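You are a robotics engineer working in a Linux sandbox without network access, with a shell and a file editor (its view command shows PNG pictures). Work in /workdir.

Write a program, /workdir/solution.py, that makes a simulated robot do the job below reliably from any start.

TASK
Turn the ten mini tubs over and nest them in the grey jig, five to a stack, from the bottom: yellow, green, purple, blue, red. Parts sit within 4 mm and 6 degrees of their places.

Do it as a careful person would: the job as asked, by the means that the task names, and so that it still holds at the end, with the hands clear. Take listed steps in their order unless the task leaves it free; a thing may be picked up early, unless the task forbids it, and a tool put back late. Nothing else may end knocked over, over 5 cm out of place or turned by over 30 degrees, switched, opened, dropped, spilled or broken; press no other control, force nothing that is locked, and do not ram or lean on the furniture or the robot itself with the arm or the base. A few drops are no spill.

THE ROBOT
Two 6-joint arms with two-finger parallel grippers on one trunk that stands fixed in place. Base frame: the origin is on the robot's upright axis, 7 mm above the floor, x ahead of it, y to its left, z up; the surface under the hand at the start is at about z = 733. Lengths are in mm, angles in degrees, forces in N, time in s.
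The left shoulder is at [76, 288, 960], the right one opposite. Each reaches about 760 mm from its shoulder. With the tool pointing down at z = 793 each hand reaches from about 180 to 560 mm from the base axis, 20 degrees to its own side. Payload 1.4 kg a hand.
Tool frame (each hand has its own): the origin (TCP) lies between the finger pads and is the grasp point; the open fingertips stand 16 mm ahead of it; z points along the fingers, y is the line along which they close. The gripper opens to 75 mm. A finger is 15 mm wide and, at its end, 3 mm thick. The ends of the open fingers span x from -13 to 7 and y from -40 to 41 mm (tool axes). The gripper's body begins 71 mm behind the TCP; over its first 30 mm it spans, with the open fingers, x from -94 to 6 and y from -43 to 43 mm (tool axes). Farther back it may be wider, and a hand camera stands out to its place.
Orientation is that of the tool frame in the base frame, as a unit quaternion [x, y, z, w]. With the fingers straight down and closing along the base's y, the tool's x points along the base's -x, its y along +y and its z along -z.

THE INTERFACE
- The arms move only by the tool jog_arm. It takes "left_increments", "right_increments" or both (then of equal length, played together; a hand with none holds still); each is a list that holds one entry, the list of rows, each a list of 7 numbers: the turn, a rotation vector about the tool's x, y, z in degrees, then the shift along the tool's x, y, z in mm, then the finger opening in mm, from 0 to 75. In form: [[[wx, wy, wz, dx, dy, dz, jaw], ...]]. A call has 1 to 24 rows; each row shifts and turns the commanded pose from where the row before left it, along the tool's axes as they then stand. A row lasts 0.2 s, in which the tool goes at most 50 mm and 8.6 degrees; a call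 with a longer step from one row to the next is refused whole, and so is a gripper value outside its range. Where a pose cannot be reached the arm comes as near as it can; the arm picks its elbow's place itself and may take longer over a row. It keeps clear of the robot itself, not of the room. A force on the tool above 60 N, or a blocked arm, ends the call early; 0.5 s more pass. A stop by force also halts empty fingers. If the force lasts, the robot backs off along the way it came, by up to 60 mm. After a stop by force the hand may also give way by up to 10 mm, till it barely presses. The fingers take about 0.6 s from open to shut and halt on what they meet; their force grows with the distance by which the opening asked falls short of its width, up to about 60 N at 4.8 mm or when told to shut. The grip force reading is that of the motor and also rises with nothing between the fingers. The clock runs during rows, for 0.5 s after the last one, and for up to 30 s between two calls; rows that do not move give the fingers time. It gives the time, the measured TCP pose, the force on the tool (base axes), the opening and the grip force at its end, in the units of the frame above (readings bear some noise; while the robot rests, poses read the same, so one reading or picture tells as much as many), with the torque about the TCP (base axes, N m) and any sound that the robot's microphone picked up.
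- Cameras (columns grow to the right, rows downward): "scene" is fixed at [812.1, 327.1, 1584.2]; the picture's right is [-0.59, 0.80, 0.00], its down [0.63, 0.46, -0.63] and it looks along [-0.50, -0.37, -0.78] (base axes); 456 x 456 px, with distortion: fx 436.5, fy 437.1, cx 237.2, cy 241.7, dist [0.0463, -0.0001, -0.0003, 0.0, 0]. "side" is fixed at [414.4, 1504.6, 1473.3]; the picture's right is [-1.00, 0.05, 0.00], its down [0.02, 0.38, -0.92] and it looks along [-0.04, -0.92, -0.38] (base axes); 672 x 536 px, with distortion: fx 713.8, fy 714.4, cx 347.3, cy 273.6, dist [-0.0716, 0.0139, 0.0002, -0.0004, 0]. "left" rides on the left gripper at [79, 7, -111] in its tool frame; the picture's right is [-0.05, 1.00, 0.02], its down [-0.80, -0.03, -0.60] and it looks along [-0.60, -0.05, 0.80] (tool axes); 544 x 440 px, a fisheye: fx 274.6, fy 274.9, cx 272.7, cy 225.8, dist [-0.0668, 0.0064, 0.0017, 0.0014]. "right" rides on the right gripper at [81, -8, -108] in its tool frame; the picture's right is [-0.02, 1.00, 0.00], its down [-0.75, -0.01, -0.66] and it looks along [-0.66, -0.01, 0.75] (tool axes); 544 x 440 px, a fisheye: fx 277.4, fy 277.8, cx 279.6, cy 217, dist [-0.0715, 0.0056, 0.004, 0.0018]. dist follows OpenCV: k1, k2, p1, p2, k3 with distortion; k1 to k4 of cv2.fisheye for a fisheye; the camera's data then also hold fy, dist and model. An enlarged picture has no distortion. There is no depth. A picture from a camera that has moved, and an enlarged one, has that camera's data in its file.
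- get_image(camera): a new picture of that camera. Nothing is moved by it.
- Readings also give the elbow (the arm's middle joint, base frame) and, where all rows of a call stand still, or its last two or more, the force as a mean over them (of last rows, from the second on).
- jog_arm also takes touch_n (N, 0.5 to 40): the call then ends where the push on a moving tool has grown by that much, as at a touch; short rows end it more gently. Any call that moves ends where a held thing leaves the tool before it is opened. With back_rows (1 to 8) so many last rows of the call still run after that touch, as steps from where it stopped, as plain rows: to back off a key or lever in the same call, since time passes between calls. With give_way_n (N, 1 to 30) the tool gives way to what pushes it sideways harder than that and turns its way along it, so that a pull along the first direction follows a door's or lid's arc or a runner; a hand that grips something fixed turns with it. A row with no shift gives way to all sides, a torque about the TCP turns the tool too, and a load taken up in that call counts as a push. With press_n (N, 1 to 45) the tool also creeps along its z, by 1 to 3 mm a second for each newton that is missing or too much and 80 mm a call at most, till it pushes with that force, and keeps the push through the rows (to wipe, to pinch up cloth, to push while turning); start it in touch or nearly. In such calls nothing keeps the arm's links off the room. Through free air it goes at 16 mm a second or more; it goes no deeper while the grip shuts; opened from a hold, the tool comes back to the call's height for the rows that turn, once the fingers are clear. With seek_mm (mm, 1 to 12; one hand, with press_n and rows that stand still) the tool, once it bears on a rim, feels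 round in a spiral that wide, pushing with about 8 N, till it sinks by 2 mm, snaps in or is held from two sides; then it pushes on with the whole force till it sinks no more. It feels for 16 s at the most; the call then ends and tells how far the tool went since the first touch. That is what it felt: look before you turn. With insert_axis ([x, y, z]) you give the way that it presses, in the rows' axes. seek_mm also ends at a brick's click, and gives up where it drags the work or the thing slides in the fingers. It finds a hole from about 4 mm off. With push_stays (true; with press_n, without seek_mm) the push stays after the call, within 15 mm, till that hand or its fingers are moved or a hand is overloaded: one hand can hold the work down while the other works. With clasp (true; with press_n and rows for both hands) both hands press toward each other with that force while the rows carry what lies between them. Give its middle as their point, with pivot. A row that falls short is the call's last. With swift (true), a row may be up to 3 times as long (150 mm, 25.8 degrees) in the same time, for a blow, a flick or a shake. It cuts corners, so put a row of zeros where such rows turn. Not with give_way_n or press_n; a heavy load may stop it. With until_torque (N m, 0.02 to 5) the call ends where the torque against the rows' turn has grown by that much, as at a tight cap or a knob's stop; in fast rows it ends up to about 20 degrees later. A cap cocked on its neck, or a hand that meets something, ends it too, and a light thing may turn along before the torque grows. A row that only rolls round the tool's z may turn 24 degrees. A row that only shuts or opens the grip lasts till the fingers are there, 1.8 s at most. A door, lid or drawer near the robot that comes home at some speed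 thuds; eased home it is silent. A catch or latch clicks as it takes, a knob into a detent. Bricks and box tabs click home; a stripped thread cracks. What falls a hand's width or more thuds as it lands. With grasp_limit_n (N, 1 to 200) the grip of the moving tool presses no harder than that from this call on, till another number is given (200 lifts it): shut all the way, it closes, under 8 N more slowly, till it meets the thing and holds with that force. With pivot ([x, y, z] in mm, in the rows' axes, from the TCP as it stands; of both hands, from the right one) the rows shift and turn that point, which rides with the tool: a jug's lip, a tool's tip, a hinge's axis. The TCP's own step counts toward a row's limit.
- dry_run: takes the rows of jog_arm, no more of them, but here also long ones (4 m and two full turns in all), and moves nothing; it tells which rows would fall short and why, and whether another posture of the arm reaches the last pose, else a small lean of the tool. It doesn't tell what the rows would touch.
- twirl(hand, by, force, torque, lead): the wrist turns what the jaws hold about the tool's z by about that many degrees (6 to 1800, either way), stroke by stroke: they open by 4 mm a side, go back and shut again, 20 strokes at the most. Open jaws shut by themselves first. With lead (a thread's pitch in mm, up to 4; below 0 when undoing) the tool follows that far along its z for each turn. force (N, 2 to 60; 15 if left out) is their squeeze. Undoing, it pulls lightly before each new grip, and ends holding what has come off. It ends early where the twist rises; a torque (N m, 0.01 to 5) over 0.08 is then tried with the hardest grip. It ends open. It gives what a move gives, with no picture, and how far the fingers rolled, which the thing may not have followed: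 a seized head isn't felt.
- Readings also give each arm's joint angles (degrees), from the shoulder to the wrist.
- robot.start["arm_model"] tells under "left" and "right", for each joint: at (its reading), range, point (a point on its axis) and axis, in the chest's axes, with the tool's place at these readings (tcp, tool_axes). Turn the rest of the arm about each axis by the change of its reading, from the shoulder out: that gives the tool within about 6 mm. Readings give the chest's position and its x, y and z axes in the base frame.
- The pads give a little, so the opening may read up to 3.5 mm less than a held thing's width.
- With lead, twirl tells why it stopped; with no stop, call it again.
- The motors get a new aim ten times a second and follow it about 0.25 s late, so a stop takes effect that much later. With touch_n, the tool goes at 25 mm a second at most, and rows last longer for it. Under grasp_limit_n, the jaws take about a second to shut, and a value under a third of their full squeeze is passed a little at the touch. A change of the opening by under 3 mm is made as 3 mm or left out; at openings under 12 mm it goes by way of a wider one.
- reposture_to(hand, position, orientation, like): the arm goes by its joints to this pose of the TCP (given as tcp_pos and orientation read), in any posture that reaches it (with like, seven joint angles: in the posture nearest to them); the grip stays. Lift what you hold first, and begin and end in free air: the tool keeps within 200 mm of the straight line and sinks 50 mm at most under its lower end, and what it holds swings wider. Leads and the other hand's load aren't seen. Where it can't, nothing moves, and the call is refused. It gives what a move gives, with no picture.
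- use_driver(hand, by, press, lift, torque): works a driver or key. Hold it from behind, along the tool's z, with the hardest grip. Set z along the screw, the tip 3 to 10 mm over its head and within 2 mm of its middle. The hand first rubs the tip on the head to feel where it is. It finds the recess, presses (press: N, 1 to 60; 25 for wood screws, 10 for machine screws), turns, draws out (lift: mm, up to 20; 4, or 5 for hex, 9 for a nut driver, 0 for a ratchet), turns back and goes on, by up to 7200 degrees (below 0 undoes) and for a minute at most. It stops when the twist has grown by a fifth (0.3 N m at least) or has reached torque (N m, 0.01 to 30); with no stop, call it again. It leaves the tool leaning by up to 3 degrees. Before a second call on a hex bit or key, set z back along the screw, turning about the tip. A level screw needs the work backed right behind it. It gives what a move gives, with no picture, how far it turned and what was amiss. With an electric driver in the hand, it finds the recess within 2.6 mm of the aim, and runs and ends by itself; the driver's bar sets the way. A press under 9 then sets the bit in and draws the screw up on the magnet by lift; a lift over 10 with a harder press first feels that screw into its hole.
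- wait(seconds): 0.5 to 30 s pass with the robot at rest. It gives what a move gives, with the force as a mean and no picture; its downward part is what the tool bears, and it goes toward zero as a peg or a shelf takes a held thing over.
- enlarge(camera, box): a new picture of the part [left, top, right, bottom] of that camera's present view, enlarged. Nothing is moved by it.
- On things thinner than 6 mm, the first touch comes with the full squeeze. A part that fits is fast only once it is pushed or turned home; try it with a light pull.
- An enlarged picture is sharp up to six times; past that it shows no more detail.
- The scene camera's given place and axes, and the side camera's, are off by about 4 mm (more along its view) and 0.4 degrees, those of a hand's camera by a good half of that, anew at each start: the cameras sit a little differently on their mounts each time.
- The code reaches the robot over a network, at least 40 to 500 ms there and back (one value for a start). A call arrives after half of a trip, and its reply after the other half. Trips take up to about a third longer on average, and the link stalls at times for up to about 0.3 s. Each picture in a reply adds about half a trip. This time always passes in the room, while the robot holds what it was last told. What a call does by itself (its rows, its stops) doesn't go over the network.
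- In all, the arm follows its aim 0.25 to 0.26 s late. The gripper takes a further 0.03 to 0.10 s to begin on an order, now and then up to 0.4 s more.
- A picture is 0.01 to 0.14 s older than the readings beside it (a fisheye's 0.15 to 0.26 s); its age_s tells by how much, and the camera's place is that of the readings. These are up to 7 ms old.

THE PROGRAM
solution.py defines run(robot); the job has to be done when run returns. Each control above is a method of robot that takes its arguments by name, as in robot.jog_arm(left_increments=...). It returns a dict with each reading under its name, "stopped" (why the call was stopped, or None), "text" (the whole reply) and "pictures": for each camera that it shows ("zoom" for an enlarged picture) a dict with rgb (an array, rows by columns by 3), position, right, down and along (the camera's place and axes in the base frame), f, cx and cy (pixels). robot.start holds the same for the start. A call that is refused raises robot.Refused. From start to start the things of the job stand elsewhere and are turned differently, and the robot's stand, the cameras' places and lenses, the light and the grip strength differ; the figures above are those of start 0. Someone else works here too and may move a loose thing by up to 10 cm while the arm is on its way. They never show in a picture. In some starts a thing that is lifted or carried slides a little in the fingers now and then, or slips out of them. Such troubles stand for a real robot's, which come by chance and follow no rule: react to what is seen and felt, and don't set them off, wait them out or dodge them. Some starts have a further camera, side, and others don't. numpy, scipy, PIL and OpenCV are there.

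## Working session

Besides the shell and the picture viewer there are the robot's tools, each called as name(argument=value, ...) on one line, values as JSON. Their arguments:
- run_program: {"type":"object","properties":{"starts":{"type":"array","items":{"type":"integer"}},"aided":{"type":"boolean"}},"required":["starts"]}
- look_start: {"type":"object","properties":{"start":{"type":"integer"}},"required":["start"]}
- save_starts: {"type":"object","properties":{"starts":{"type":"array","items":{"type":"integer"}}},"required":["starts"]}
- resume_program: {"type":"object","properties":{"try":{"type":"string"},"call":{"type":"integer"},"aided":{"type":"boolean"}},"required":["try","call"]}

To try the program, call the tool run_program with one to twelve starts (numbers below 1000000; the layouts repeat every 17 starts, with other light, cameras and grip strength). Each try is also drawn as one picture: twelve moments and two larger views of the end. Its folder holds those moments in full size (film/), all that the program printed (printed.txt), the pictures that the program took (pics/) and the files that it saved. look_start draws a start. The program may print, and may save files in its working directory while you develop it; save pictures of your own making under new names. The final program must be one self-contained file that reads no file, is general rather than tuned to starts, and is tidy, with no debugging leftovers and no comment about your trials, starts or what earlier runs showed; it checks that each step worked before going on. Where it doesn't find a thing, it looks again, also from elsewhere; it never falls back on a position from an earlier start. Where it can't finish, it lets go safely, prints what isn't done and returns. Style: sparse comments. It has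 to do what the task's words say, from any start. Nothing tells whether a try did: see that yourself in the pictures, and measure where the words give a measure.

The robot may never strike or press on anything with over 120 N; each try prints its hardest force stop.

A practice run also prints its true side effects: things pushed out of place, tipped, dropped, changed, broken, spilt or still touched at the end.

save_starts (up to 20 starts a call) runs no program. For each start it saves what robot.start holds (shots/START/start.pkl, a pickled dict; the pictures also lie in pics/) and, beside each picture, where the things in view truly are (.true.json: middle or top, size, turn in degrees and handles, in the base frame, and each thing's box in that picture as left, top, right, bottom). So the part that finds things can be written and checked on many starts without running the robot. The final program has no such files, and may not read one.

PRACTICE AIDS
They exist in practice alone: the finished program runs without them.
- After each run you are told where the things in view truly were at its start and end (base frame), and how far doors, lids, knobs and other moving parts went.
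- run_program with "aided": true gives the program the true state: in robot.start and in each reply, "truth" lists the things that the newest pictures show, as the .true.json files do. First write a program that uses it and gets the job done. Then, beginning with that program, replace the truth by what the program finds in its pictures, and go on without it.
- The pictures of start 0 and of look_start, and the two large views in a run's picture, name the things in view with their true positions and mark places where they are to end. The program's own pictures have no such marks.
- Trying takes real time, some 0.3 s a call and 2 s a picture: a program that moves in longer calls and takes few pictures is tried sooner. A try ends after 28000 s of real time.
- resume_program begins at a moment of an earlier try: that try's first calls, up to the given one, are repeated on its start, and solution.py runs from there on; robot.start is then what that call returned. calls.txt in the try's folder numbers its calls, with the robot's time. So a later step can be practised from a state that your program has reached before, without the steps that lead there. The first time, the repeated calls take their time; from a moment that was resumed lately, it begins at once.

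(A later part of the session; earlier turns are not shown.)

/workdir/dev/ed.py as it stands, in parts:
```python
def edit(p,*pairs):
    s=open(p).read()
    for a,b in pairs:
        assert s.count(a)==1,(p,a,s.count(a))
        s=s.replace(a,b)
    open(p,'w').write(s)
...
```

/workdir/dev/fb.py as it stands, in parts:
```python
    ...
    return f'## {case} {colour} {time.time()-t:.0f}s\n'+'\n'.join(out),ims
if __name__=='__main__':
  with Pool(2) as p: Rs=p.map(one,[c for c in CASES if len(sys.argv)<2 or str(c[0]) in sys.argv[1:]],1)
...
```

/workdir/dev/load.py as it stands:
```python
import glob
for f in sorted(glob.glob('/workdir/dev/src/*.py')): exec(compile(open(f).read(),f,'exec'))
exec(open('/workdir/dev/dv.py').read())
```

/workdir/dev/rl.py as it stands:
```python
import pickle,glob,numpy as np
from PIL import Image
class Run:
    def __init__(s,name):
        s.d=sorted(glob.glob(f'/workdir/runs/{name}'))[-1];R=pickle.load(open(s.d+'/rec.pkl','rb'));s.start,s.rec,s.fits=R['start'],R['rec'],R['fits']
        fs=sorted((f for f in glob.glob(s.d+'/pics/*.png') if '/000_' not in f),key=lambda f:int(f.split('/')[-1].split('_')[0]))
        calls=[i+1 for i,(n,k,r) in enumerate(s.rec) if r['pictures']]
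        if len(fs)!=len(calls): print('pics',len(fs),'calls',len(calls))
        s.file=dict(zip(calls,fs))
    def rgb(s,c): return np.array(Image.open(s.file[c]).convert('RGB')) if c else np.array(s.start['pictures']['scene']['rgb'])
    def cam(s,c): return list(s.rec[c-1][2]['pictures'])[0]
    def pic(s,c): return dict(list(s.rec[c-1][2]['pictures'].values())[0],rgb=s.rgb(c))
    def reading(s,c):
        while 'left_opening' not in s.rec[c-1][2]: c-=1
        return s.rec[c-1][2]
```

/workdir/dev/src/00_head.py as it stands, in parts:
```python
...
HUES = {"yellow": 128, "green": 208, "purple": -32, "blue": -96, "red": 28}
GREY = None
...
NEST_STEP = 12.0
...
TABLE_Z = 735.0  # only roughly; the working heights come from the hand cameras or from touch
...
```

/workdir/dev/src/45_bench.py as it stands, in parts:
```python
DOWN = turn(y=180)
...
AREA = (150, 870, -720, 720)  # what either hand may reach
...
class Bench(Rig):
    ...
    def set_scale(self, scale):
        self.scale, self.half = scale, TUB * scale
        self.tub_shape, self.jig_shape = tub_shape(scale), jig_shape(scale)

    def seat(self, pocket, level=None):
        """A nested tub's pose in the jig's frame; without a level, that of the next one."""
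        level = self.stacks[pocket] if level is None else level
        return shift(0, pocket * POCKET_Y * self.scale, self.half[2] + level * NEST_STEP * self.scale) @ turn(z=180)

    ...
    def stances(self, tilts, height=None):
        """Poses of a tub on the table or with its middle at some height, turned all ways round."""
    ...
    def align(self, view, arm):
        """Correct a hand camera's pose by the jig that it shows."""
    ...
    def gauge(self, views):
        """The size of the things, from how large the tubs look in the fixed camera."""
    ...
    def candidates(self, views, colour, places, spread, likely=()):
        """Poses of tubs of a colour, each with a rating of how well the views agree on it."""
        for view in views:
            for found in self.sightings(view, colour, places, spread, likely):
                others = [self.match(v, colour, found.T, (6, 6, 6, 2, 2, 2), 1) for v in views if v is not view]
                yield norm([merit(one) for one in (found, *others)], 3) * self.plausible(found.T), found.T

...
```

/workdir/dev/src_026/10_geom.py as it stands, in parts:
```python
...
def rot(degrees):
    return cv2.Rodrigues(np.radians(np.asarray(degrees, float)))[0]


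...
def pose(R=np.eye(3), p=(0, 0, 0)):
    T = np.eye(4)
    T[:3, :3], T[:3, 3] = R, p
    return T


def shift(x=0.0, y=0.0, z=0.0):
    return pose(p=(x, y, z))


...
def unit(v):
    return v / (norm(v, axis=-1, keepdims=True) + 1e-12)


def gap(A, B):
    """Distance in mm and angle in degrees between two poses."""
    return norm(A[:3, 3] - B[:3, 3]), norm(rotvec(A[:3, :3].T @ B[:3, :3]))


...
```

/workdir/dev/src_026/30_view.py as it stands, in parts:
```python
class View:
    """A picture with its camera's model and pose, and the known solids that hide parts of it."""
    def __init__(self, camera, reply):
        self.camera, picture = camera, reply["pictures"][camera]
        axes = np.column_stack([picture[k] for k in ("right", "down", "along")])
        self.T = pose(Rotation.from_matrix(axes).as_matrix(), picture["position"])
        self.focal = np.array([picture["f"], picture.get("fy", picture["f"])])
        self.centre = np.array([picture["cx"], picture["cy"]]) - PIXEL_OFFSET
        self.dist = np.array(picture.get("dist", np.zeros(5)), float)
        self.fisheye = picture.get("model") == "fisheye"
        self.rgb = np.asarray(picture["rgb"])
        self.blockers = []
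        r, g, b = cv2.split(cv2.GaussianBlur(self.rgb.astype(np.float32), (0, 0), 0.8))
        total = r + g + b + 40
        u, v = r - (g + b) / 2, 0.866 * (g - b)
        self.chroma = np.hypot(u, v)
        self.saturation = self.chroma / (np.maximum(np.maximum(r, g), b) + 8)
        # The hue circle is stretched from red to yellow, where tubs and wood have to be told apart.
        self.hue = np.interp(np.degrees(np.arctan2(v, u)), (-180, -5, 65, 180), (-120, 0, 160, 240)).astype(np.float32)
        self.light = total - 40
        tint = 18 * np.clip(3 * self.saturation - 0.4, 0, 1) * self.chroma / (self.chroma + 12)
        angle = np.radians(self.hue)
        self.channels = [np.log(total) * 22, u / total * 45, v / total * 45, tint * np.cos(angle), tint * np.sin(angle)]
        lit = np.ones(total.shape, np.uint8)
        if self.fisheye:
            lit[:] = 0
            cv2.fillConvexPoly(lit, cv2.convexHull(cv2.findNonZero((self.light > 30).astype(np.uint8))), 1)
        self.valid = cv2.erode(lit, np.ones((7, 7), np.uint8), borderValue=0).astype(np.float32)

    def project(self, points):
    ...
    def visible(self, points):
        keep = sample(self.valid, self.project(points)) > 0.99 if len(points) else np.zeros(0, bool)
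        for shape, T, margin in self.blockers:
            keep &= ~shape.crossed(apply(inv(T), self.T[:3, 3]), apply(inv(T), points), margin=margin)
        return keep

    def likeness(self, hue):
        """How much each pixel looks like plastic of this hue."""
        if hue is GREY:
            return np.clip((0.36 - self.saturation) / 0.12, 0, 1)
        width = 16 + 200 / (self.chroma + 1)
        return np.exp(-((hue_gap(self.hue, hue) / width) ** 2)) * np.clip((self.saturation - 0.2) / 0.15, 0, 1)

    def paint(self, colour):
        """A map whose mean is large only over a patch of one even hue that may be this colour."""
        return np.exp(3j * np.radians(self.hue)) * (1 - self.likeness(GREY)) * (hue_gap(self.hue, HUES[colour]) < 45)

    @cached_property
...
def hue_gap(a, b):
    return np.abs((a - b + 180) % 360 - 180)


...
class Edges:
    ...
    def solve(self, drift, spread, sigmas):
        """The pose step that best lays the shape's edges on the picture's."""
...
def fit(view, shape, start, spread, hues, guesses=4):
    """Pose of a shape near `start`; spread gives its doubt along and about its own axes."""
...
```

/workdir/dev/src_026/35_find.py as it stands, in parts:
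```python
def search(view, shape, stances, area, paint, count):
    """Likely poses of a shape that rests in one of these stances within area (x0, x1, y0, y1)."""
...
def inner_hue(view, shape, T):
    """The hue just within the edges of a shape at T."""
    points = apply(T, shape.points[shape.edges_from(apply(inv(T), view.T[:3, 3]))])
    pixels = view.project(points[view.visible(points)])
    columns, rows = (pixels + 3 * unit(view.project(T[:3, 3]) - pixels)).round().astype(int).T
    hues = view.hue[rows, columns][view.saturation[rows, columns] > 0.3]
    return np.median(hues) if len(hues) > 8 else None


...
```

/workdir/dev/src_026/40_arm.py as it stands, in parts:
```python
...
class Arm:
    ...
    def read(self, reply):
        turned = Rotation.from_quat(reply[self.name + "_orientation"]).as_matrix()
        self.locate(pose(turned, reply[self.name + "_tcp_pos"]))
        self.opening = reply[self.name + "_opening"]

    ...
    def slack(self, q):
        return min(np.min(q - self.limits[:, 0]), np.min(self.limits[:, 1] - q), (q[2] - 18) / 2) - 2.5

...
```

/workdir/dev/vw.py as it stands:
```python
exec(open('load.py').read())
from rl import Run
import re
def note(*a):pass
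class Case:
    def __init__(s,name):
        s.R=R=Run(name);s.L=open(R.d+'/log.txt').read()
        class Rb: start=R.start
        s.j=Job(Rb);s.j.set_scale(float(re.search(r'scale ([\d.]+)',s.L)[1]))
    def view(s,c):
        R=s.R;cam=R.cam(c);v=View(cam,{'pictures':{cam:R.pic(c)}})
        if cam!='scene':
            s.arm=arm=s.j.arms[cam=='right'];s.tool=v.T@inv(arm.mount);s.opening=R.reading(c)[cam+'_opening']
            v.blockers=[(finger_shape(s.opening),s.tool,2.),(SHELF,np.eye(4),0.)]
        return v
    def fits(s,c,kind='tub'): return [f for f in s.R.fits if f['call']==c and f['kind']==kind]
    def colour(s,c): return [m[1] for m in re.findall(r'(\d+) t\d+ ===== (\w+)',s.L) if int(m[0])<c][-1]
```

```bash
cd /workdir/dev; cat > y3.py <<'E'
exec(open('vw.py').read())
C=Case('027_start213');j=C.j
j.jig=pose(rot([0.1,0,12.4]),[515.1,122.6,741.6]);arm=j.arms[1]
print(arm.limits.T)
for lev,p,r in [(0,[38.1,-35.9,20.5],[-161.0,-13.4,54.5]),(2,[39.5,-35.4,19.9],[-161.6,-13.3,50.1]),(3,[39.9,-35.0,19.5],[-161.6,-10.4,50.2]),(4,[38.2,-35.8,21.1],[-159.4,-12.6,57.4]),(2,[34.9,37.3,19.4],[163.8,-3.1,-39.0])]:
    for pocket in (-1,1):
      T=j.jig@j.seat(pocket,lev)@shift(z=NEST_STEP)@pose(rot(r),p)
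      for z in (0,45,90): q=arm.solve(shift(z=z)@T);print(lev,pocket,z,q,round(arm.slack(q),1),T[2,2].round(2))
E
python3 y3.py; for d in ../runs/02[0-7]*/log.txt; do grep -H "pocket" $d | awk '$6=="inf" || $6>30'; done
```

```text
[[-148.  -88.    2.  -88.    2. -118.]
 [ 173.  118.  175.   88.  178.  118.]]
0 -1 0 [ 48.84  62.38  55.41  33.41 116.61  20.  ] 16.2 -0.78
0 -1 45 [ 48.84  59.66  50.26  41.28 116.61  20.  ] 13.6 -0.78
0 -1 90 [ 48.84  59.27  40.77  51.16 116.61  20.  ] 8.9 -0.78
0 1 0 [ 57.86  83.5   13.76  58.35 120.67  29.2 ] -4.6 -0.78
0 1 45 [ 57.86  79.03  13.76  62.83 120.67  29.2 ] -4.6 -0.78
0 1 90 [ 57.86  74.68  13.76  67.17 120.67  29.2 ] -4.6 -0.78
2 -1 0 [ 48.63  64.5   45.13  44.76 115.91  20.87] 11.1 -0.81
2 -1 45 [ 48.63  64.15  35.58  54.66 115.91  20.87] 6.3 -0.81
2 -1 90 [ 48.63  70.03  13.76  70.61 115.91  20.87] -4.6 -0.81
2 1 0 [ 57.58  81.04  13.76  63.92 119.48  30.14] -4.6 -0.81
2 1 45 [ 57.58  76.71  13.76  68.25 119.48  30.14] -4.6 -0.81
2 1 90 [ 57.58  72.53  13.76  72.43 119.48  30.14] -4.6 -0.81
3 -1 0 [ 48.67  64.39  42.82  47.63 116.56  22.9 ] 9.9 -0.81
3 -1 45 [ 48.67  65.31  30.8   58.74 116.56  22.9 ] 3.9 -0.81
3 -1 90 [ 48.67  68.92  13.76  72.17 116.56  22.9 ] -4.6 -0.81
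3 1 0 [ 57.61  79.98  13.76  65.56 120.06  32.26] -4.6 -0.81
3 1 45 [ 57.61  75.68  13.76  69.85 120.06  32.26] -4.6 -0.81
3 1 90 [ 57.61  71.55  13.76  73.99 120.06  32.26] -4.6 -0.81
4 -1 0 [ 49.33  57.77  54.61  37.19 118.47  20.03] 15.8 -0.76
4 -1 45 [ 49.33  56.64  46.49  46.45 118.47  20.03] 11.7 -0.76
4 -1 90 [ 49.33  59.5   30.75  59.33 118.47  20.03] 3.9 -0.76
4 1 0 [ 58.34  79.23  13.76  61.31 122.73  29.28] -4.6 -0.76
4 1 45 [ 58.34  74.84  13.76  65.7  122.73  29.28] -4.6 -0.76
4 1 90 [ 58.34  70.63  13.76  69.91 122.73  29.28] -4.6 -0.76
2 -1 0 [33.88 50.41 71.21 29.2  89.38 23.83] 24.1 -0.87
2 -1 45 [33.88 47.57 65.83 37.42 89.38 23.83] 21.4 -0.87
2 -1 90 [33.88 46.43 57.56 46.82 89.38 23.83] 17.3 -0.87
2 1 0 [45.45 69.17 35.15 46.88 95.   33.95] 6.1 -0.87
2 1 45 [45.45 74.72 13.76 62.73 95.   33.95] -4.6 -0.87
2 1 90 [45.45 70.03 13.76 67.42 95.   33.95] -4.6 -0.87
../runs/022_start38/log.txt:329 t790 pocket right 1 38.13 [44.5 -39.0 23.4][-159.0 -9.9 53.2]
../runs/025_start130/log.txt:181 t486 pocket left -1 inf [36.9 38.5 24.3][167.1 -4.0 -28.5]
../runs/025_start138/log.txt:185 t467 pocket right -1 inf [-1.1 -39.0 22.4][-165.8 1.6 -14.4]
../runs/027_start213/log.txt:169 t370 pocket right -1 inf [39.5 -35.4 19.9][-161.6 -13.3 50.1]
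../runs/027_start213/log.txt:267 t584 pocket right -1 inf [39.9 -35.0 19.5][-161.6 -10.4 50.2]
```

```bash
cd /workdir/dev; cat > y4.py <<'E'
import glob,re,numpy as np
from scipy.spatial.transform import Rotation as R
rows=[]
for f in sorted(glob.glob('../runs/02[0-7]*/log.txt')):
    T=open(f).read();L=T.split('\n');last=None
    sc=re.search(r'scale ([\d.]+)',T)
    if not sc: continue
    for l in L:
        m=re.search(r'taken \[([^\]]*)\]\[([^\]]*)\]',l)
        if m: last=np.array((m[1]+' '+m[2]).split(),float)
        m=re.search(r'pocket (\w+) (\S+) (\S+) \[([^\]]*)\]\[([^\]]*)\]',l)
        if m and abs(last[5])<90:
            G=R.from_rotvec(last[3:],degrees=True)*R.from_rotvec(np.array(m[5].split(),float),degrees=True)
            pitch=round(np.degrees(np.arcsin(-G.as_matrix()[0,2])))
            rows.append((pitch,float(sc[1]),*last,float(m[3])))
rows=np.array(rows);np.set_printoptions(precision=2,suppress=True,linewidth=200)
for p in np.unique(rows[:,0]):
    r=rows[rows[:,0]==p];print(p,len(r),r[:,2:8].mean(0),r[:,2:8].std(0))
print(rows[rows[:,0]==42])
E
python3 y4.py
```

```text
-10.0 1 [-0.1  0.3  5.1 -0.5  2.  -3.1] [0. 0. 0. 0. 0. 0.]
0.0 1 [-1.2  1.4  2.4  0.5  0.5 -0.6] [0. 0. 0. 0. 0. 0.]
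10.0 17 [-1.48  1.12  1.04 -0.11 -0.1   0.08] [1.41 1.74 1.66 1.29 0.41 0.42]
20.0 87 [ 0.81  0.96  1.18  0.01  0.19 -0.09] [1.92 2.16 1.48 0.78 0.63 0.6 ]
27.0 183 [ 0.53  0.47  0.74  0.02  0.07 -0.18] [1.64 2.1  1.48 0.77 0.47 0.83]
34.0 112 [ 0.67  1.26  0.42 -0.25  0.09 -0.06] [1.86 2.03 1.23 0.75 0.5  1.02]
42.0 92 [ 1.78  0.65  0.56  0.2   2.49 -0.41] [3.05 1.97 2.13 0.99 2.07 1.94]
[[42.    1.06 -0.3   2.7  -0.1   0.    0.6  -0.5   0.37]
 [42.    1.04  1.9   3.7   0.3   0.1   0.7  -0.1   1.11]
 [42.    1.04 -0.6   1.2   1.5  -0.2   3.1  -2.8   0.08]
 [42.    1.04  2.8   1.4   2.4  -0.2   2.    3.6   1.36]
 [42.    0.97 -0.4   5.   -2.1  -0.9   2.2  -0.7   0.  ]
 [42.    0.97  3.2   2.7  -0.2  -1.1   2.1  -2.   18.66]
 [42.    0.97  7.8  -0.7   2.3   0.3   1.8   2.8   1.35]
 [42.    1.07  3.1  -1.1  -0.2   0.7   3.1  -1.8   0.17]
 [42.    1.06 -3.    1.1   0.8  -1.4   0.5  -0.4   0.12]
 [42.    0.97  4.4   1.3   0.2  -1.3   2.4  -3.4   0.22]
 [42.    1.   -1.   -0.1  -0.1   0.5   1.1  -0.1   0.15]
 [42.    1.   -1.4   4.9   9.    4.9   3.9  -0.1   3.14]
 [42.    0.96  5.7  -1.   -0.5  -0.3   3.4  -1.4   0.19]
 [42.    0.96  1.8   2.7  -1.1   0.5   4.4  -2.   19.5 ]
 [42.    0.96  2.   -4.1  -1.8  -0.6   2.3   0.6   0.  ]
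 [42.    0.96  0.2   2.4  -1.3  -0.7   5.2  -1.4  38.13]
 [42.    0.96 10.   -0.7   1.   -0.1   2.5   1.6   0.44]
 [42.    1.08  2.3  -0.2   1.5  -0.9   1.8   3.5  15.48]
 [42.    1.08 -2.6  -1.3  -1.3   0.5   0.9   2.    0.  ]
 [42.    1.08  0.2  -1.2  -0.9  -0.6   0.9  -1.6   0.27]
 [42.    0.94  1.4   0.8   1.6   0.9   3.4  -2.1  15.32]
 [42.    1.01  1.5   2.    1.2   0.3   3.9  -1.4   0.  ]
 [42.    1.01 -0.3   1.5   3.2  -0.4   7.8  -0.4   3.06]
 [42.    1.01  1.9   3.3  -0.    0.2   4.4  -1.9   0.11]
 [42.    1.01 -0.1   2.    5.4   2.1   7.4  -0.    2.97]
 [42.    1.01  0.7   3.    0.4   0.5   4.6  -1.8   2.13]
 [42.    1.04  0.    0.3  -0.6   0.4   0.4  -2.4   0.  ]
 [42.    1.04  0.7  -1.3   0.2   0.8   0.3  -0.3   0.15]
 [42.    1.04 -0.6  -1.2   1.6   1.1   1.3  -0.6   0.29]
 [42.    1.04 -1.8  -1.3   0.4   0.6   0.6  -1.    0.28]
 [42.    1.04  0.6  -0.6  -1.1   0.5  -0.2  -1.8   0.17]
 [42.    1.08 -2.2  -1.3  -1.2   1.1   1.1   1.8   0.  ]
 [42.    1.08 -2.9  -0.4  -2.6   0.5   1.2   0.6   0.  ]
 [42.    0.96 -0.    2.9   0.8  -2.    3.    1.9   0.36]
 [42.    0.96  4.8  -0.5   2.8  -0.1   7.2  -0.6   0.06]
 [42.    0.96  3.8  -2.5   0.2  -0.2   6.2  -1.3   0.  ]
 [42.    1.04 -0.8  -1.7  -1.7   0.    0.7   0.5   0.  ]
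 [42.    1.04 -1.   -3.2  -0.6  -0.8   1.1   2.6   0.  ]
 [42.    1.04  1.5   1.3   1.3   0.1   2.3  -3.8   0.14]
 [42.    1.04  1.8   1.5   3.5  -0.    2.4   1.9   1.12]
 [42.    1.04  1.5  -0.9  -0.5  -0.5   0.5   1.1   0.08]
 [42.    1.04  1.8   0.2   2.5   0.4   2.3  -2.6   0.53]
 [42.    1.04  1.7  -0.1   1.6  -0.1   1.7   3.5   0.44]
 [42.    1.03 -0.4   1.3   1.7  -0.3   2.8  -1.3   0.  ]
 [42.    1.03  1.7   1.3  -1.9  -0.2  -0.5  -0.    0.  ]
 [42.    1.03  0.2   2.3   1.8  -0.4   3.3  -1.8   0.4 ]
 [42.    1.03  0.7   2.1   1.3   0.6   0.5  -1.9   0.5 ]
 [42.    1.03 -0.    1.    1.6  -0.4   3.1  -0.3   4.77]
 [42.    0.94  6.7   1.   -1.4   0.5   3.    1.5   0.2 ]
 [42.    0.94  7.8  -0.4  -2.3  -0.5   1.9   2.    0.  ]
 [42.    1.07  3.5  -3.6  -2.3  -0.4  -0.3   0.7   0.51]
 [42.    1.07  2.1  -1.1  -0.4  -0.7   0.3  -2.6   0.6 ]
 [42.    1.07  1.6  -1.6  -0.7  -0.6  -0.2  -1.9   0.61]
 [42.    1.07  1.1  -1.7  -1.   -0.6  -0.1  -2.1   0.67]
 [42.    1.07 -2.4  -0.8   0.2   0.3   0.7   2.1   0.05]
 [42.    1.04 -0.9   5.5  -0.6   0.1   0.7  -1.    1.74]
 [42.    0.96  2.1   0.6  -2.3   0.2   3.1  -0.1   0.  ]
 [42.    0.96  6.5   2.8   2.1  -0.1   3.5  -4.1   1.24]
 [42.    0.96  3.9   2.3   3.5   0.9   3.8  -2.5   3.94]
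 [42.    0.96  3.9   5.3   2.1   0.6   2.6  -1.7   6.16]
 [42.    0.96  4.3   2.4   2.5   1.2   2.4  -2.2   5.77]
 [42.    0.96 10.8   0.4   5.7  -1.8   0.9  -2.4  14.84]
 [42.    1.08 -0.4   0.1  -0.8   0.3   0.4   1.    0.  ]
 [42.    1.07  0.3  -1.2   0.1   0.8   0.3   0.2   0.04]
 [42.    1.07 -3.   -0.4  -1.2   0.7   0.3   1.9   0.  ]
 [42.    1.03  1.3   2.6  -3.1   1.2   1.1   1.7   0.81]
 [42.    1.05 -3.   -1.    1.7  -1.1   6.8  -0.5   0.02]
 [42.    1.05  4.   -0.7   1.6  -1.9   3.   -0.8   0.36]
 [42.    1.11 -0.1   2.7  -0.1   0.2   0.4   0.6   0.63]
 [42.    1.    1.7   2.7   0.6  -0.9   1.8  -1.2   0.32]
 [42.    1.   -1.5  -1.4  -1.1   1.3   1.6   0.7   0.01]
 [42.    1.    2.   -0.1   0.7   0.7   1.8   3.2   0.37]
 [42.    1.07  0.   -2.   -0.2   0.2   0.3   0.8   0.09]
 [42.    1.07  0.4  -2.1   0.2   0.6   0.3   0.3   0.2 ]
 [42.    1.04  3.7   2.6  -0.7  -0.7   2.    0.2   0.4 ]
 [42.    1.04  3.    3.2   7.8   2.4   5.2  -0.7   2.25]
 [42.    0.96  4.5  -0.7  -0.   -0.6   5.1   2.9    inf]
 [42.    0.96  5.9   0.2  -2.1   1.2   2.9   2.7   0.16]
 [42.    0.96  4.3  -0.3  -1.6   0.6   4.6   3.    0.05]
 [42.    1.03  0.9   1.1   1.2   2.6   5.5  -1.9   0.  ]
 [42.    1.03  2.   -0.6   0.1   1.7   4.5   0.2   0.  ]
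 [42.    1.03  1.2  -0.5   0.8   1.1   5.1  -0.7   1.5 ]
 [42.    1.03  1.3   1.   -2.1   1.6   3.7  -1.6   0.91]
 [42.    1.09 -0.4   2.2   2.6  -0.2   1.1  -0.5   0.81]
 [42.    1.04 -0.4  -0.   -0.4   0.2  -0.    2.    0.15]
 [42.    1.04 -3.2  -1.3  -2.    0.9  -0.1   0.4   0.  ]
 [42.    1.   -1.    3.1   2.9  -0.8   3.5  -1.5   0.73]
 [42.    0.94  8.8   2.6   1.3   0.9   5.1  -4.5   6.36]
 [42.    0.94  7.9   2.5   1.3   0.8   4.4  -4.3   6.72]
 [42.    0.94  6.1   1.5   3.6   0.1   8.   -3.8    inf]
 [42.    0.94  4.8   0.    4.2   0.7   7.7  -2.     inf]
 [42.    0.94  9.1   2.   -1.    0.5   2.9  -4.   18.86]]
```

```bash
cd /workdir/dev; cat sl.py; python3 sl.py | cut -c1-200; sed -n 225,262p ../runs/026_start213/calls.txt | cut -c1-170
```

```text
exec(open('vw.py').read())
import os
for d in sorted(glob.glob('/workdir/runs/0[12]*')+glob.glob('/workdir/runs/03*')):
    if not os.path.exists(d+'/rec.pkl') or 'left the tool' not in open(d+'/log.txt').read(): continue
    rec=pickle.load(open(d+'/rec.pkl','rb'))['rec']
    for i,(n,k,r) in enumerate(rec):
        if r['stopped'] and 'left the tool' in r['stopped']:
            h='right' if 'right' in r['stopped'][:40] else 'left'
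            g=max(j for j in range(i) if rec[j][1].get('grasp_limit_n') and h+'_increments' in rec[j][1])
            G=rec[g][2]
            print(d[14:],i+1,h,'open',G[h+'_opening'],'dt',round(r['t']-G['t'],1),'from',np.round(G[h+'_tcp_pos']),'at',np.round(r[h+'_tcp_pos']),r['stopped'][:18])
011_start6 86 right open 69.3 dt 2.5 from [281. -84. 784.] at [281. -84. 852.] stopped in row 6 (
018_start14 120 left open 55.9 dt 4.9 from [388. 310. 782.] at [458. 244. 937.] stopped in row 9 (
020_start10 216 right open 68.9 dt 2.4 from [ 255. -224.  785.] at [ 253. -224.  845.] stopped in row 5 (
020_start10 348 right open 68.2 dt 6.4 from [ 252. -392.  789.] at [ 465. -187.  937.] stopped in row 14 
020_start21 15 left open 59.1 dt 6.4 from [461. 205. 775.] at [507. 133. 946.] stopped in row 10 
021_start45 57 right open 65.3 dt 3.0 from [ 540. -437.  792.] at [ 539. -436.  848.] stopped in row 6 (
022_start49 393 right open 66.0 dt 3.0 from [ 534. -323.  788.] at [ 534. -323.  849.] stopped in row 6 (
023_start100 278 right open 67.8 dt 6.5 from [ 536. -317.  783.] at [ 566. -238.  957.] stopped in row 9 (
023_start103 28 right open 6.5 dt 13.9 from [ 392.  -23. 1081.] at [527. -38. 853.] stopped in row 19 
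023_start105 216 right open 67.3 dt 2.4 from [ 408. -202.  785.] at [ 410. -203.  844.] stopped in row 6 (
023_start105 237 right open 67.3 dt 5.8 from [ 431. -201.  785.] at [ 458. -170.  955.] stopped in row 7 (
023_start105 344 right open 67.3 dt 2.9 from [ 408. -358.  783.] at [ 409. -358.  842.] stopped in row 5 (
023_start107 48 right open 68.6 dt 3.0 from [ 643. -253.  808.] at [ 647. -254.  873.] stopped in row 6 (
024_start113 199 right open 67.0 dt 5.5 from [ 382. -262.  784.] at [ 392. -257.  975.] stopped in row 4 (
025_start131 107 left open 6.0 dt 8.4 from [400. -50. 795.] at [464. -29. 860.] stopped in row 23 
025_start134 127 left open 68.6 dt 3.7 from [354. 420. 781.] at [352. 418. 877.] stopped in row 8 (
027_start213 207 right open 59.8 dt 5.9 from [ 486. -125.  789.] at [467. -74. 987.] stopped in row 7 (
225 493.9 s jog_arm
226 497.1 s jog_arm
227 497.2 s get_image
228 498.8 s jog_arm
229 500.9 s jog_arm
230 504.9 s jog_arm
231 506.1 s jog_arm
232 507.3 s jog_arm
233 513.0 s jog_arm
234 514.8 s jog_arm
235 517.3 s jog_arm
236 518.7 s jog_arm
237 520.1 s jog_arm
238 521.5 s jog_arm
239 523.0 s jog_arm
240 524.4 s jog_arm
241 525.2 s reposture_to
242 526.1 s reposture_to
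243 527.9 s jog_arm
244 530.5 s jog_arm
245 533.6 s jog_arm
246 533.7 s get_image
247 536.6 s jog_arm
248 536.7 s get_image
249 539.5 s jog_arm
250 542.5 s jog_arm
251 542.6 s get_image
252 545.4 s jog_arm
253 546.2 s reposture_to
254 547.0 s reposture_to
255 548.3 s jog_arm
256 549.5 s jog_arm
257 550.9 s jog_arm
258 553.1 s jog_arm
259 558.6 s jog_arm
260 559.8 s jog_arm
261 562.6 s jog_arm
262 562.8 s get_image
```

```bash
cd /workdir/dev; cat > e.py <<'E'
from ed import *
edit('src/30_view.py',
("        self.blockers = []\n","        self.blockers, self.distinct = [], 1.0\n"),
('''        width = 16 + 200 / (self.chroma + 1)
        return np.exp(-((hue_gap(self.hue, hue) / width) ** 2)) * np.clip((self.saturation - 0.2) / 0.15, 0, 1)
''','''        return self.tinged(hue, 16) * np.clip((self.saturation - 0.2) / 0.15, 0, 1) * self.distinct
'''),
('''    def likeness(self, hue):
''','''    def tinged(self, hue, width):
        return np.exp(-((hue_gap(self.hue, hue) / width / (1 + 12.5 / (self.chroma + 1))) ** 2))

    def discount_table(self):
        """Let pixels of the table's own hue count for little, as wood may look much like a tub."""
        points = np.mgrid[300:700:10, -500:500:10, TABLE_Z : TABLE_Z + 1].reshape(3, -1).T
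        hues = self.hues_at(self.project(points[self.visible(points)]))
        counts = gaussian_filter1d(np.histogram(hues, 360, (-120, 240))[0].astype(float), 4)
        self.distinct = 1 - 0.8 * self.tinged(counts.argmax() - 119.5, 6)

    def hues_at(self, pixels):
        columns, rows = pixels.round().astype(int).T
        return self.hue[rows, columns][self.saturation[rows, columns] > 0.3]

    def likeness(self, hue):
'''),
('''        return np.exp(3j * np.radians(self.hue)) * (1 - self.likeness(GREY)) * (hue_gap(self.hue, HUES[colour]) < 45)
''','''        possible = (1 - self.likeness(GREY)) * (hue_gap(self.hue, HUES[colour]) < 45)
        return np.exp(3j * np.radians(self.hue)) * possible * self.distinct
'''))
edit('src/35_find.py',
('''    columns, rows = (pixels + 3 * unit(view.project(T[:3, 3]) - pixels)).round().astype(int).T
    hues = view.hue[rows, columns][view.saturation[rows, columns] > 0.3]
''','''    hues = view.hues_at(pixels + 3 * unit(view.project(T[:3, 3]) - pixels))
'''))
E
python3 e.py; cat > y5.py <<'E'
exec(open('vw.py').read())
import os
cv2.setNumThreads(1)
def survey(name,disc):
    C=Case(name);j=C.j;R=C.R
    calls=sorted(R.file)[:3]
    j.set_scale(1.0)
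    scenes=[View('scene',R.start),C.view(calls[0])];hands=[C.view(c) for c in calls[1:]]
    if disc:
        for v in scenes+hands: v.discount_table()
    j.gauge(scenes)
    m=re.search(r'jig \S+ \[([^\]]*)\]\[([^\]]*)\]',C.L[C.L.index('scale'):]);j.jig=pose(rot(np.array(m[2].split(),float)),np.array(m[1].split(),float))
    for v,a in zip(hands,j.arms): j.align(v,a)
    out=f'{j.scale:.3f} '
    for colour in ('yellow','red'):
        ch=[]
        for r,T in sorted(j.candidates(scenes+hands,colour,[(j.stances([DOWN]),AREA)],(5,5,4,1.5,1.5,4)),key=lambda i:-i[0]):
            if all(gap(T,o)[0]>70 for _,o in ch): ch.append((r,T))
        out+=colour[0]+' '+' '.join(f'{r:.2f}' for r,_ in (ch+[(0,0)]*3)[:3])+'  '
    return out
def one(n): return f'{n:14s}'+survey(n,0)+' | '+survey(n,1)
if __name__=='__main__':
    from multiprocessing import Pool
    with Pool(2) as p:
        for s in p.imap(one,sys.argv[1:]): print(s,flush=True)
E
ls -d ../runs/02[0-7]* | xargs -n1 basename | tr '\n' ' '; export OMP_NUM_THREADS=1; time python3 y5.py 027_start205 024_start118 024_start119 023_start102 023_start103 023_start100
```

```text
020_start10 020_start13 020_start16 020_start18 020_start21 020_start23 020_start24 020_start25 020_start29 021_start34 021_start36 021_start37 021_start38 021_start40 021_start42 021_start45 021_start48 022_start34 022_start36 022_start38 022_start40 022_start42 022_start45 022_start48 022_start49 023_start100 023_start101 023_start102 023_start103 023_start104 023_start105 023_start106 023_start107 023_start108 023_start109 023_start110 023_start111 024_start101 024_start108 024_start112 024_start113 024_start115 024_start118 024_start119 024_start125 025_start130 025_start131 025_start132 025_start133 025_start134 025_start135 025_start137 025_start138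 026_start204 026_start205 026_start206 026_start207 026_start208 026_start209 026_start210 026_start211 026_start212 026_start213 026_start214 026_start215 027_start205 027_start213 027_start205  1.038 y 0.59 0.45 0.44  r 1.03 0.98 0.00   | 1.038 y 0.65 0.55 0.00  r 1.03 0.98 0.00  
024_start118  1.110 y 0.75 0.73 0.41  r 1.12 1.00 0.00   | 1.110 y 0.79 0.73 0.00  r 1.12 1.00 0.00  
024_start119  1.000 y 0.83 0.78 0.28  r 0.98 0.77 0.25   | 1.000 y 0.83 0.80 0.00  r 0.98 0.77 0.25  
023_start102  0.965 y 0.87 0.67 0.51  r 0.99 0.53 0.00   | 0.965 y 0.86 0.64 0.00  r 0.99 0.53 0.00  
023_start103  1.039 y 1.03 0.99 0.00  r 1.00 0.90 0.42   | 1.039 y 1.03 0.98 0.00  r 1.02 0.93 0.00  
023_start100  1.038 y 0.94 0.82 0.50  r 1.08 0.86 0.00   | 1.038 y 0.94 0.84 0.00  r 1.08 0.86 0.00  
real	1m44.119s
user	3m19.339s
sys	0m1.561s
```

```bash
cd /workdir/dev; export OMP_NUM_THREADS=1; sed -i "s/survey(n,0)+' | '+survey(n,1)/survey(n,1)/" y5.py; time python3 y5.py $(ls -d ../runs/020* ../runs/021_start37 ../runs/022* ../runs/023_start1{04,05,06,07,09,10,11} ../runs/024_start1{01,08,12,13,15,25} ../runs/025* | xargs -n1 basename)
```

```text
020_start10   1.063 y 1.01 0.81 0.00  r 0.87 0.74 0.00  
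020_start13   1.070 y 0.96 0.95 0.00  r 1.00 0.89 0.00  
020_start16   1.092 y 1.02 0.79 0.00  r 0.93 0.75 0.00  
020_start18   1.036 y 0.78 0.63 0.00  r 1.07 0.86 0.00  
020_start21   0.970 y 0.99 0.83 0.00  r 1.06 1.00 0.00  
020_start23   1.072 y 1.03 0.85 0.00  r 0.71 0.68 0.35  
020_start24   1.060 y 0.98 0.82 0.00  r 1.11 0.96 0.00  
020_start25   0.962 y 0.95 0.79 0.00  r 0.97 0.81 0.20  
020_start29   0.970 y 1.04 0.96 0.00  r 1.03 0.98 0.00  
021_start37   1.034 y 0.91 0.54 0.26  r 0.94 0.57 0.47  
022_start34   0.998 y 1.03 0.80 0.00  r 0.89 0.51 0.00  
022_start36   0.999 y 0.81 0.73 0.00  r 1.05 0.99 0.00  
022_start38   0.960 y 1.02 1.00 0.00  r 0.76 0.75 0.00  
022_start40   1.077 y 0.81 0.68 0.00  r 0.99 0.93 0.00  
022_start42   0.966 y 0.93 0.90 0.00  r 1.00 0.93 0.00  
022_start45   1.003 y 0.91 0.91 0.00  r 1.12 0.99 0.00  
022_start48   0.935 y 0.91 0.89 0.00  r 1.17 0.96 0.00  
022_start49   1.006 y 0.92 0.91 0.00  r 1.13 0.95 0.00  
023_start104  1.006 y 0.99 0.86 0.00  r 1.03 0.90 0.00  
023_start105  1.035 y 0.83 0.72 0.00  r 1.02 0.83 0.32  
023_start106  0.936 y 1.08 0.82 0.00  r 0.95 0.87 0.00  
023_start107  1.074 y 1.01 0.95 0.00  r 1.05 1.00 0.00  
023_start109  1.043 y 0.86 0.85 0.00  r 1.11 0.91 0.00  
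023_start110  0.964 y 0.80 0.72 0.38  r 1.11 0.99 0.00  
023_start111  0.963 y 1.03 0.94 0.00  r 0.99 0.97 0.00  
024_start101  1.085 y 1.01 0.78 0.00  r 0.97 0.92 0.00  
024_start108  1.074 y 1.01 0.95 0.00  r 0.96 0.89 0.00  
024_start112  1.032 y 0.99 0.87 0.00  r 0.87 0.72 0.00  
024_start113  1.027 y 0.97 0.92 0.00  r 0.88 0.87 0.00  
024_start115  1.046 y 0.93 0.86 0.00  r 1.07 0.97 0.00  
024_start125  1.072 y 0.92 0.91 0.00  r 0.88 0.78 0.00  
025_start130  1.036 y 0.79 0.67 0.00  r 1.06 1.02 0.00  
025_start131  0.968 y 0.85 0.76 0.00  r 1.18 1.04 0.00  
025_start132  1.041 y 0.90 0.89 0.00  r 1.03 0.93 0.00  
025_start133  0.958 y 0.96 0.79 0.00  r 0.85 0.85 0.00  
025_start134  1.027 y 0.97 0.94 0.00  r 1.03 1.02 0.00  
025_start135  1.087 y 0.97 0.95 0.00  r 1.04 0.78 0.00  
025_start137  1.043 y 1.09 0.86 0.00  r 1.06 0.86 0.00  
025_start138  0.999 y 0.95 0.81 0.00  r 1.14 0.88 0.00  
real	5m23.029s
user	10m22.252s
sys	0m2.006s
```

```bash
cd /workdir/dev; cat > y6.py <<'E'
exec(open('vw.py').read())
cv2.setNumThreads(1)
def wood(self):
    points = np.mgrid[300:700:10, -500:500:10, TABLE_Z : TABLE_Z + 1].reshape(3, -1).T
    hues = self.hues_at(self.project(points[self.visible(points)]))
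    counts = gaussian_filter1d(np.histogram(hues, 360, (-120, 240))[0].astype(float), 4)
    return counts.argmax()-119.5
def one(name):
    C=Case(name);R=C.R;j=C.j;out=[name]
    calls=sorted(R.file)[:3]
    W={R.cam(c):wood(C.view(c)) for c in calls};out.append(str(W))
    seen=set()
    for f in R.fits:
        if f['kind']!='tub' or f['call']<=calls[-1] or (f['call'],f['who'],round(f['hue'][0]/50)) in seen or f['who'] in('sightings','candidates'): continue
        if hue_gap(f['hue'][0],W[R.cam(f['call'])])>35: continue
        seen.add((f['call'],f['who'],round(f['hue'][0]/50)))
        if len(seen)>26: break
        v=C.view(f['call']);h=inner_hue(v,j.tub_shape,f['T'])
        if h is None: continue
        a=fit(v,j.tub_shape,f['start'],f['spread'],[h],6)
        v.distinct=1-0.8*v.tinged(W[v.camera],6)
        b=fit(v,j.tub_shape,f['start'],f['spread'],[h],6)
        out.append(f"{f['call']}{f['who'][:5]} d{h-W[v.camera]:.0f} {a.score:.2f}>{b.score:.2f}"+(f" MOVED{gap(a.T,b.T)[0]:.0f}" if gap(a.T,b.T)[0]>2 else ''))
    return '; '.join(out)
if __name__=='__main__':
    from multiprocessing import Pool
    with Pool(2) as p:
        for s in p.imap(one,sys.argv[1:]): print(s,flush=True)
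E
export OMP_NUM_THREADS=1; time python3 y6.py 027_start205 024_start118 024_start119 023_start102 023_start103 022_start40 021_start37 020_start23
```

```text
027_start205; {'scene': np.float64(119.5), 'left': np.float64(121.5), 'right': np.float64(112.5)}; 28spot d15 0.53>0.57; 30take d13 0.47>0.52; 33take d13 0.49>0.49; 37hand_ d7 0.52>0.40; 39take d7 0.47>0.38; 42take d6 0.41>0.34; 47see_l d14 0.59>0.57; 49see_l d13 0.57>0.53; 51see_l d13 0.48>0.44 MOVED2; 54check d13 0.43>0.43; 57spot d3 0.01>0.01 MOVED56; 82spot d-0 0.14>0.11 MOVED21; 85spot d-1 0.18>0.13 MOVED13; 87spot d-4 0.38>0.18 MOVED11; 117spot d1 0.32>0.13 MOVED6; 143spot d-1 0.18>0.07 MOVED21; 169spot d-1 0.16>0.11 MOVED36; 171spot d11 0.43>0.36; 201spot d-7 0.15>0.11 MOVED11; 203spot d-12 0.32>0.30 MOVED7; 234spot d1 0.29>0.11 MOVED5; 260spot d0 0.21>0.05 MOVED9; 286spot d-1 0.19>0.11 MOVED30; 312spot d-6 0.12>0.11 MOVED15
024_start118; {'scene': np.float64(124.5), 'left': np.float64(108.5), 'right': np.float64(128.5)}; 8spot d15 0.65>0.63; 10take d14 0.65>0.63; 13take d14 0.62>0.62; 17hand_ d10 0.44>0.38; 19take d11 0.45>0.40; 22take d11 0.45>0.41; 27see_l d13 0.56>0.56; 29see_l d12 0.53>0.52; 32see_l d12 0.53>0.51 MOVED2; 34see_l d13 0.52>0.52; 36see_l d13 0.52>0.50; 39check d14 0.49>0.50; 41spot d13 0.47>0.50; 43take d12 0.51>0.58; 45take d11 0.51>0.55; 48take d10 0.53>0.59; 52hand_ d13 0.47>0.45; 54take d13 0.50>0.47; 57take d13 0.51>0.47; 62see_l d15 0.64>0.64; 64see_l d17 0.67>0.67; 66see_l d17 0.58>0.58; 69check d17 0.54>0.55; 91check d21 0.42>0.42; 99check d17 0.63>0.62; 123check d20 0.38>0.37
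024_start119; {'scene': np.float64(116.5), 'left': np.float64(93.5), 'right': np.float64(110.5)}; 8spot d20 0.68>0.69; 10take d20 0.72>0.73; 12take d22 0.73>0.74; 15take d19 0.58>0.60; 19hand_ d13 0.48>0.47; 21take d13 0.46>0.45; 26take d14 0.53>0.53; 31see_l d20 0.63>0.62; 33see_l d20 0.64>0.63; 35see_l d20 0.65>0.65; 37see_l d20 0.58>0.58; 40check d21 0.61>0.61; 42spot d17 0.63>0.64; 44take d19 0.68>0.68; 47take d14 0.59>0.63; 51hand_ d15 0.53>0.50; 54take d14 0.50>0.47; 57take d14 0.53>0.51; 62see_l d20 0.57>0.56; 64see_l d20 0.58>0.56; 67see_l d20 0.60>0.58; 69see_l d20 0.53>0.51; 72check d20 0.57>0.58; 119check d22 0.42>0.42; 125check d22 0.62>0.62; 148check d23 0.46>0.47
023_start102; {'scene': np.float64(110.5), 'left': np.float64(116.5), 'right': np.float64(105.5)}; 8spot d23 0.73>0.73; 10take d24 0.72>0.72; 13take d14 0.47>0.53; 17hand_ d13 0.41>0.41; 19take d13 0.39>0.41 MOVED7; 22take d13 0.43>0.45; 27see_l d20 0.61>0.59; 29see_l d21 0.63>0.61; 31see_l d21 0.63>0.62; 33see_l d22 0.62>0.62; 36check d22 0.64>0.64; 38spot d18 0.64>0.65; 40take d18 0.65>0.66; 42take d21 0.72>0.72; 45take d13 0.54>0.52 MOVED3; 49hand_ d16 0.44>0.42; 51take d17 0.48>0.46; 56take d18 0.55>0.52; 61see_l d21 0.56>0.53; 63see_l d21 0.57>0.54; 65see_l d22 0.49>0.46; 68check d22 0.51>0.51; 113check d23 0.43>0.42; 120check d24 0.58>0.59; 141check d25 0.45>0.45
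023_start103; {'scene': np.float64(39.5), 'left': np.float64(69.5), 'right': np.float64(54.5)}; 263spot d-28 0.67>0.67; 265take d-28 0.69>0.70; 268take d-28 0.65>0.65; 273hand_ d-24 0.62>0.62; 275take d-25 0.60>0.60; 278take d-23 0.59>0.60; 283see_l d-25 0.67>0.67; 285see_l d-25 0.63>0.63; 289check d-23 0.52>0.52; 291spot d-22 0.50>0.51; 293take d-19 0.57>0.60; 296take d-21 0.59>0.61; 300hand_ d-29 0.58>0.58; 302take d-28 0.59>0.59; 305take d-28 0.58>0.57; 312see_l d-29 0.67>0.67; 316see_l d-29 0.63>0.63; 320check d-29 0.52>0.52
022_start40; {'scene': np.float64(116.5), 'left': np.float64(107.5), 'right': np.float64(124.5)}; 8spot d20 0.62>0.63 MOVED5; 10take d21 0.69>0.70; 13take d19 0.67>0.70; 17hand_ d11 0.42>0.39; 19take d13 0.41>0.37; 22take d16 0.46>0.43; 40spot d21 0.52>0.52; 42take d20 0.50>0.49; 45take d17 0.49>0.48; 48see_l d17 0.55>0.53; 50see_l d18 0.53>0.52; 53see_l d18 0.53>0.52; 55see_l d18 0.51>0.50; 58check d21 0.61>0.60; 61spot d17 0.45>0.47; 63take d16 0.50>0.53; 66take d16 0.49>0.53; 70hand_ d14 0.42>0.41; 72take d16 0.55>0.52; 75take d19 0.60>0.59; 80see_l d21 0.62>0.62; 82see_l d20 0.62>0.61; 84see_l d20 0.61>0.61; 86see_l d20 0.62>0.61; 88see_l d20 0.54>0.55; 91check d21 0.52>0.53
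021_start37; {'scene': np.float64(50.5), 'left': np.float64(63.5), 'right': np.float64(59.5)}
020_start23; {'scene': np.float64(43.5), 'left': np.float64(48.5), 'right': np.float64(54.5)}; 244appro d-15 0.42>0.41; 246take d-16 0.39>0.42; 248take d-16 0.46>0.49; 251take d-15 0.45>0.46; 256hand_ d-20 0.54>0.55; 259take d-19 0.60>0.60; 262take d-18 0.55>0.55; 267see_l d-20 0.61>0.62; 269see_l d-20 0.61>0.62; 271see_l d-20 0.60>0.61; 275place d-19 0.46>0.46; 277appro d-17 0.48>0.51; 279take d-17 0.44>0.48; 282take d-17 0.43>0.46; 287hand_ d-14 0.59>0.59; 289take d-14 0.59>0.59; 292take d-14 0.60>0.60; 297see_l d-16 0.57>0.57; 299see_l d-17 0.55>0.55 MOVED3; 303place d-16 0.53>0.53
real	0m20.345s
user	0m35.835s
sys	0m0.609s
```

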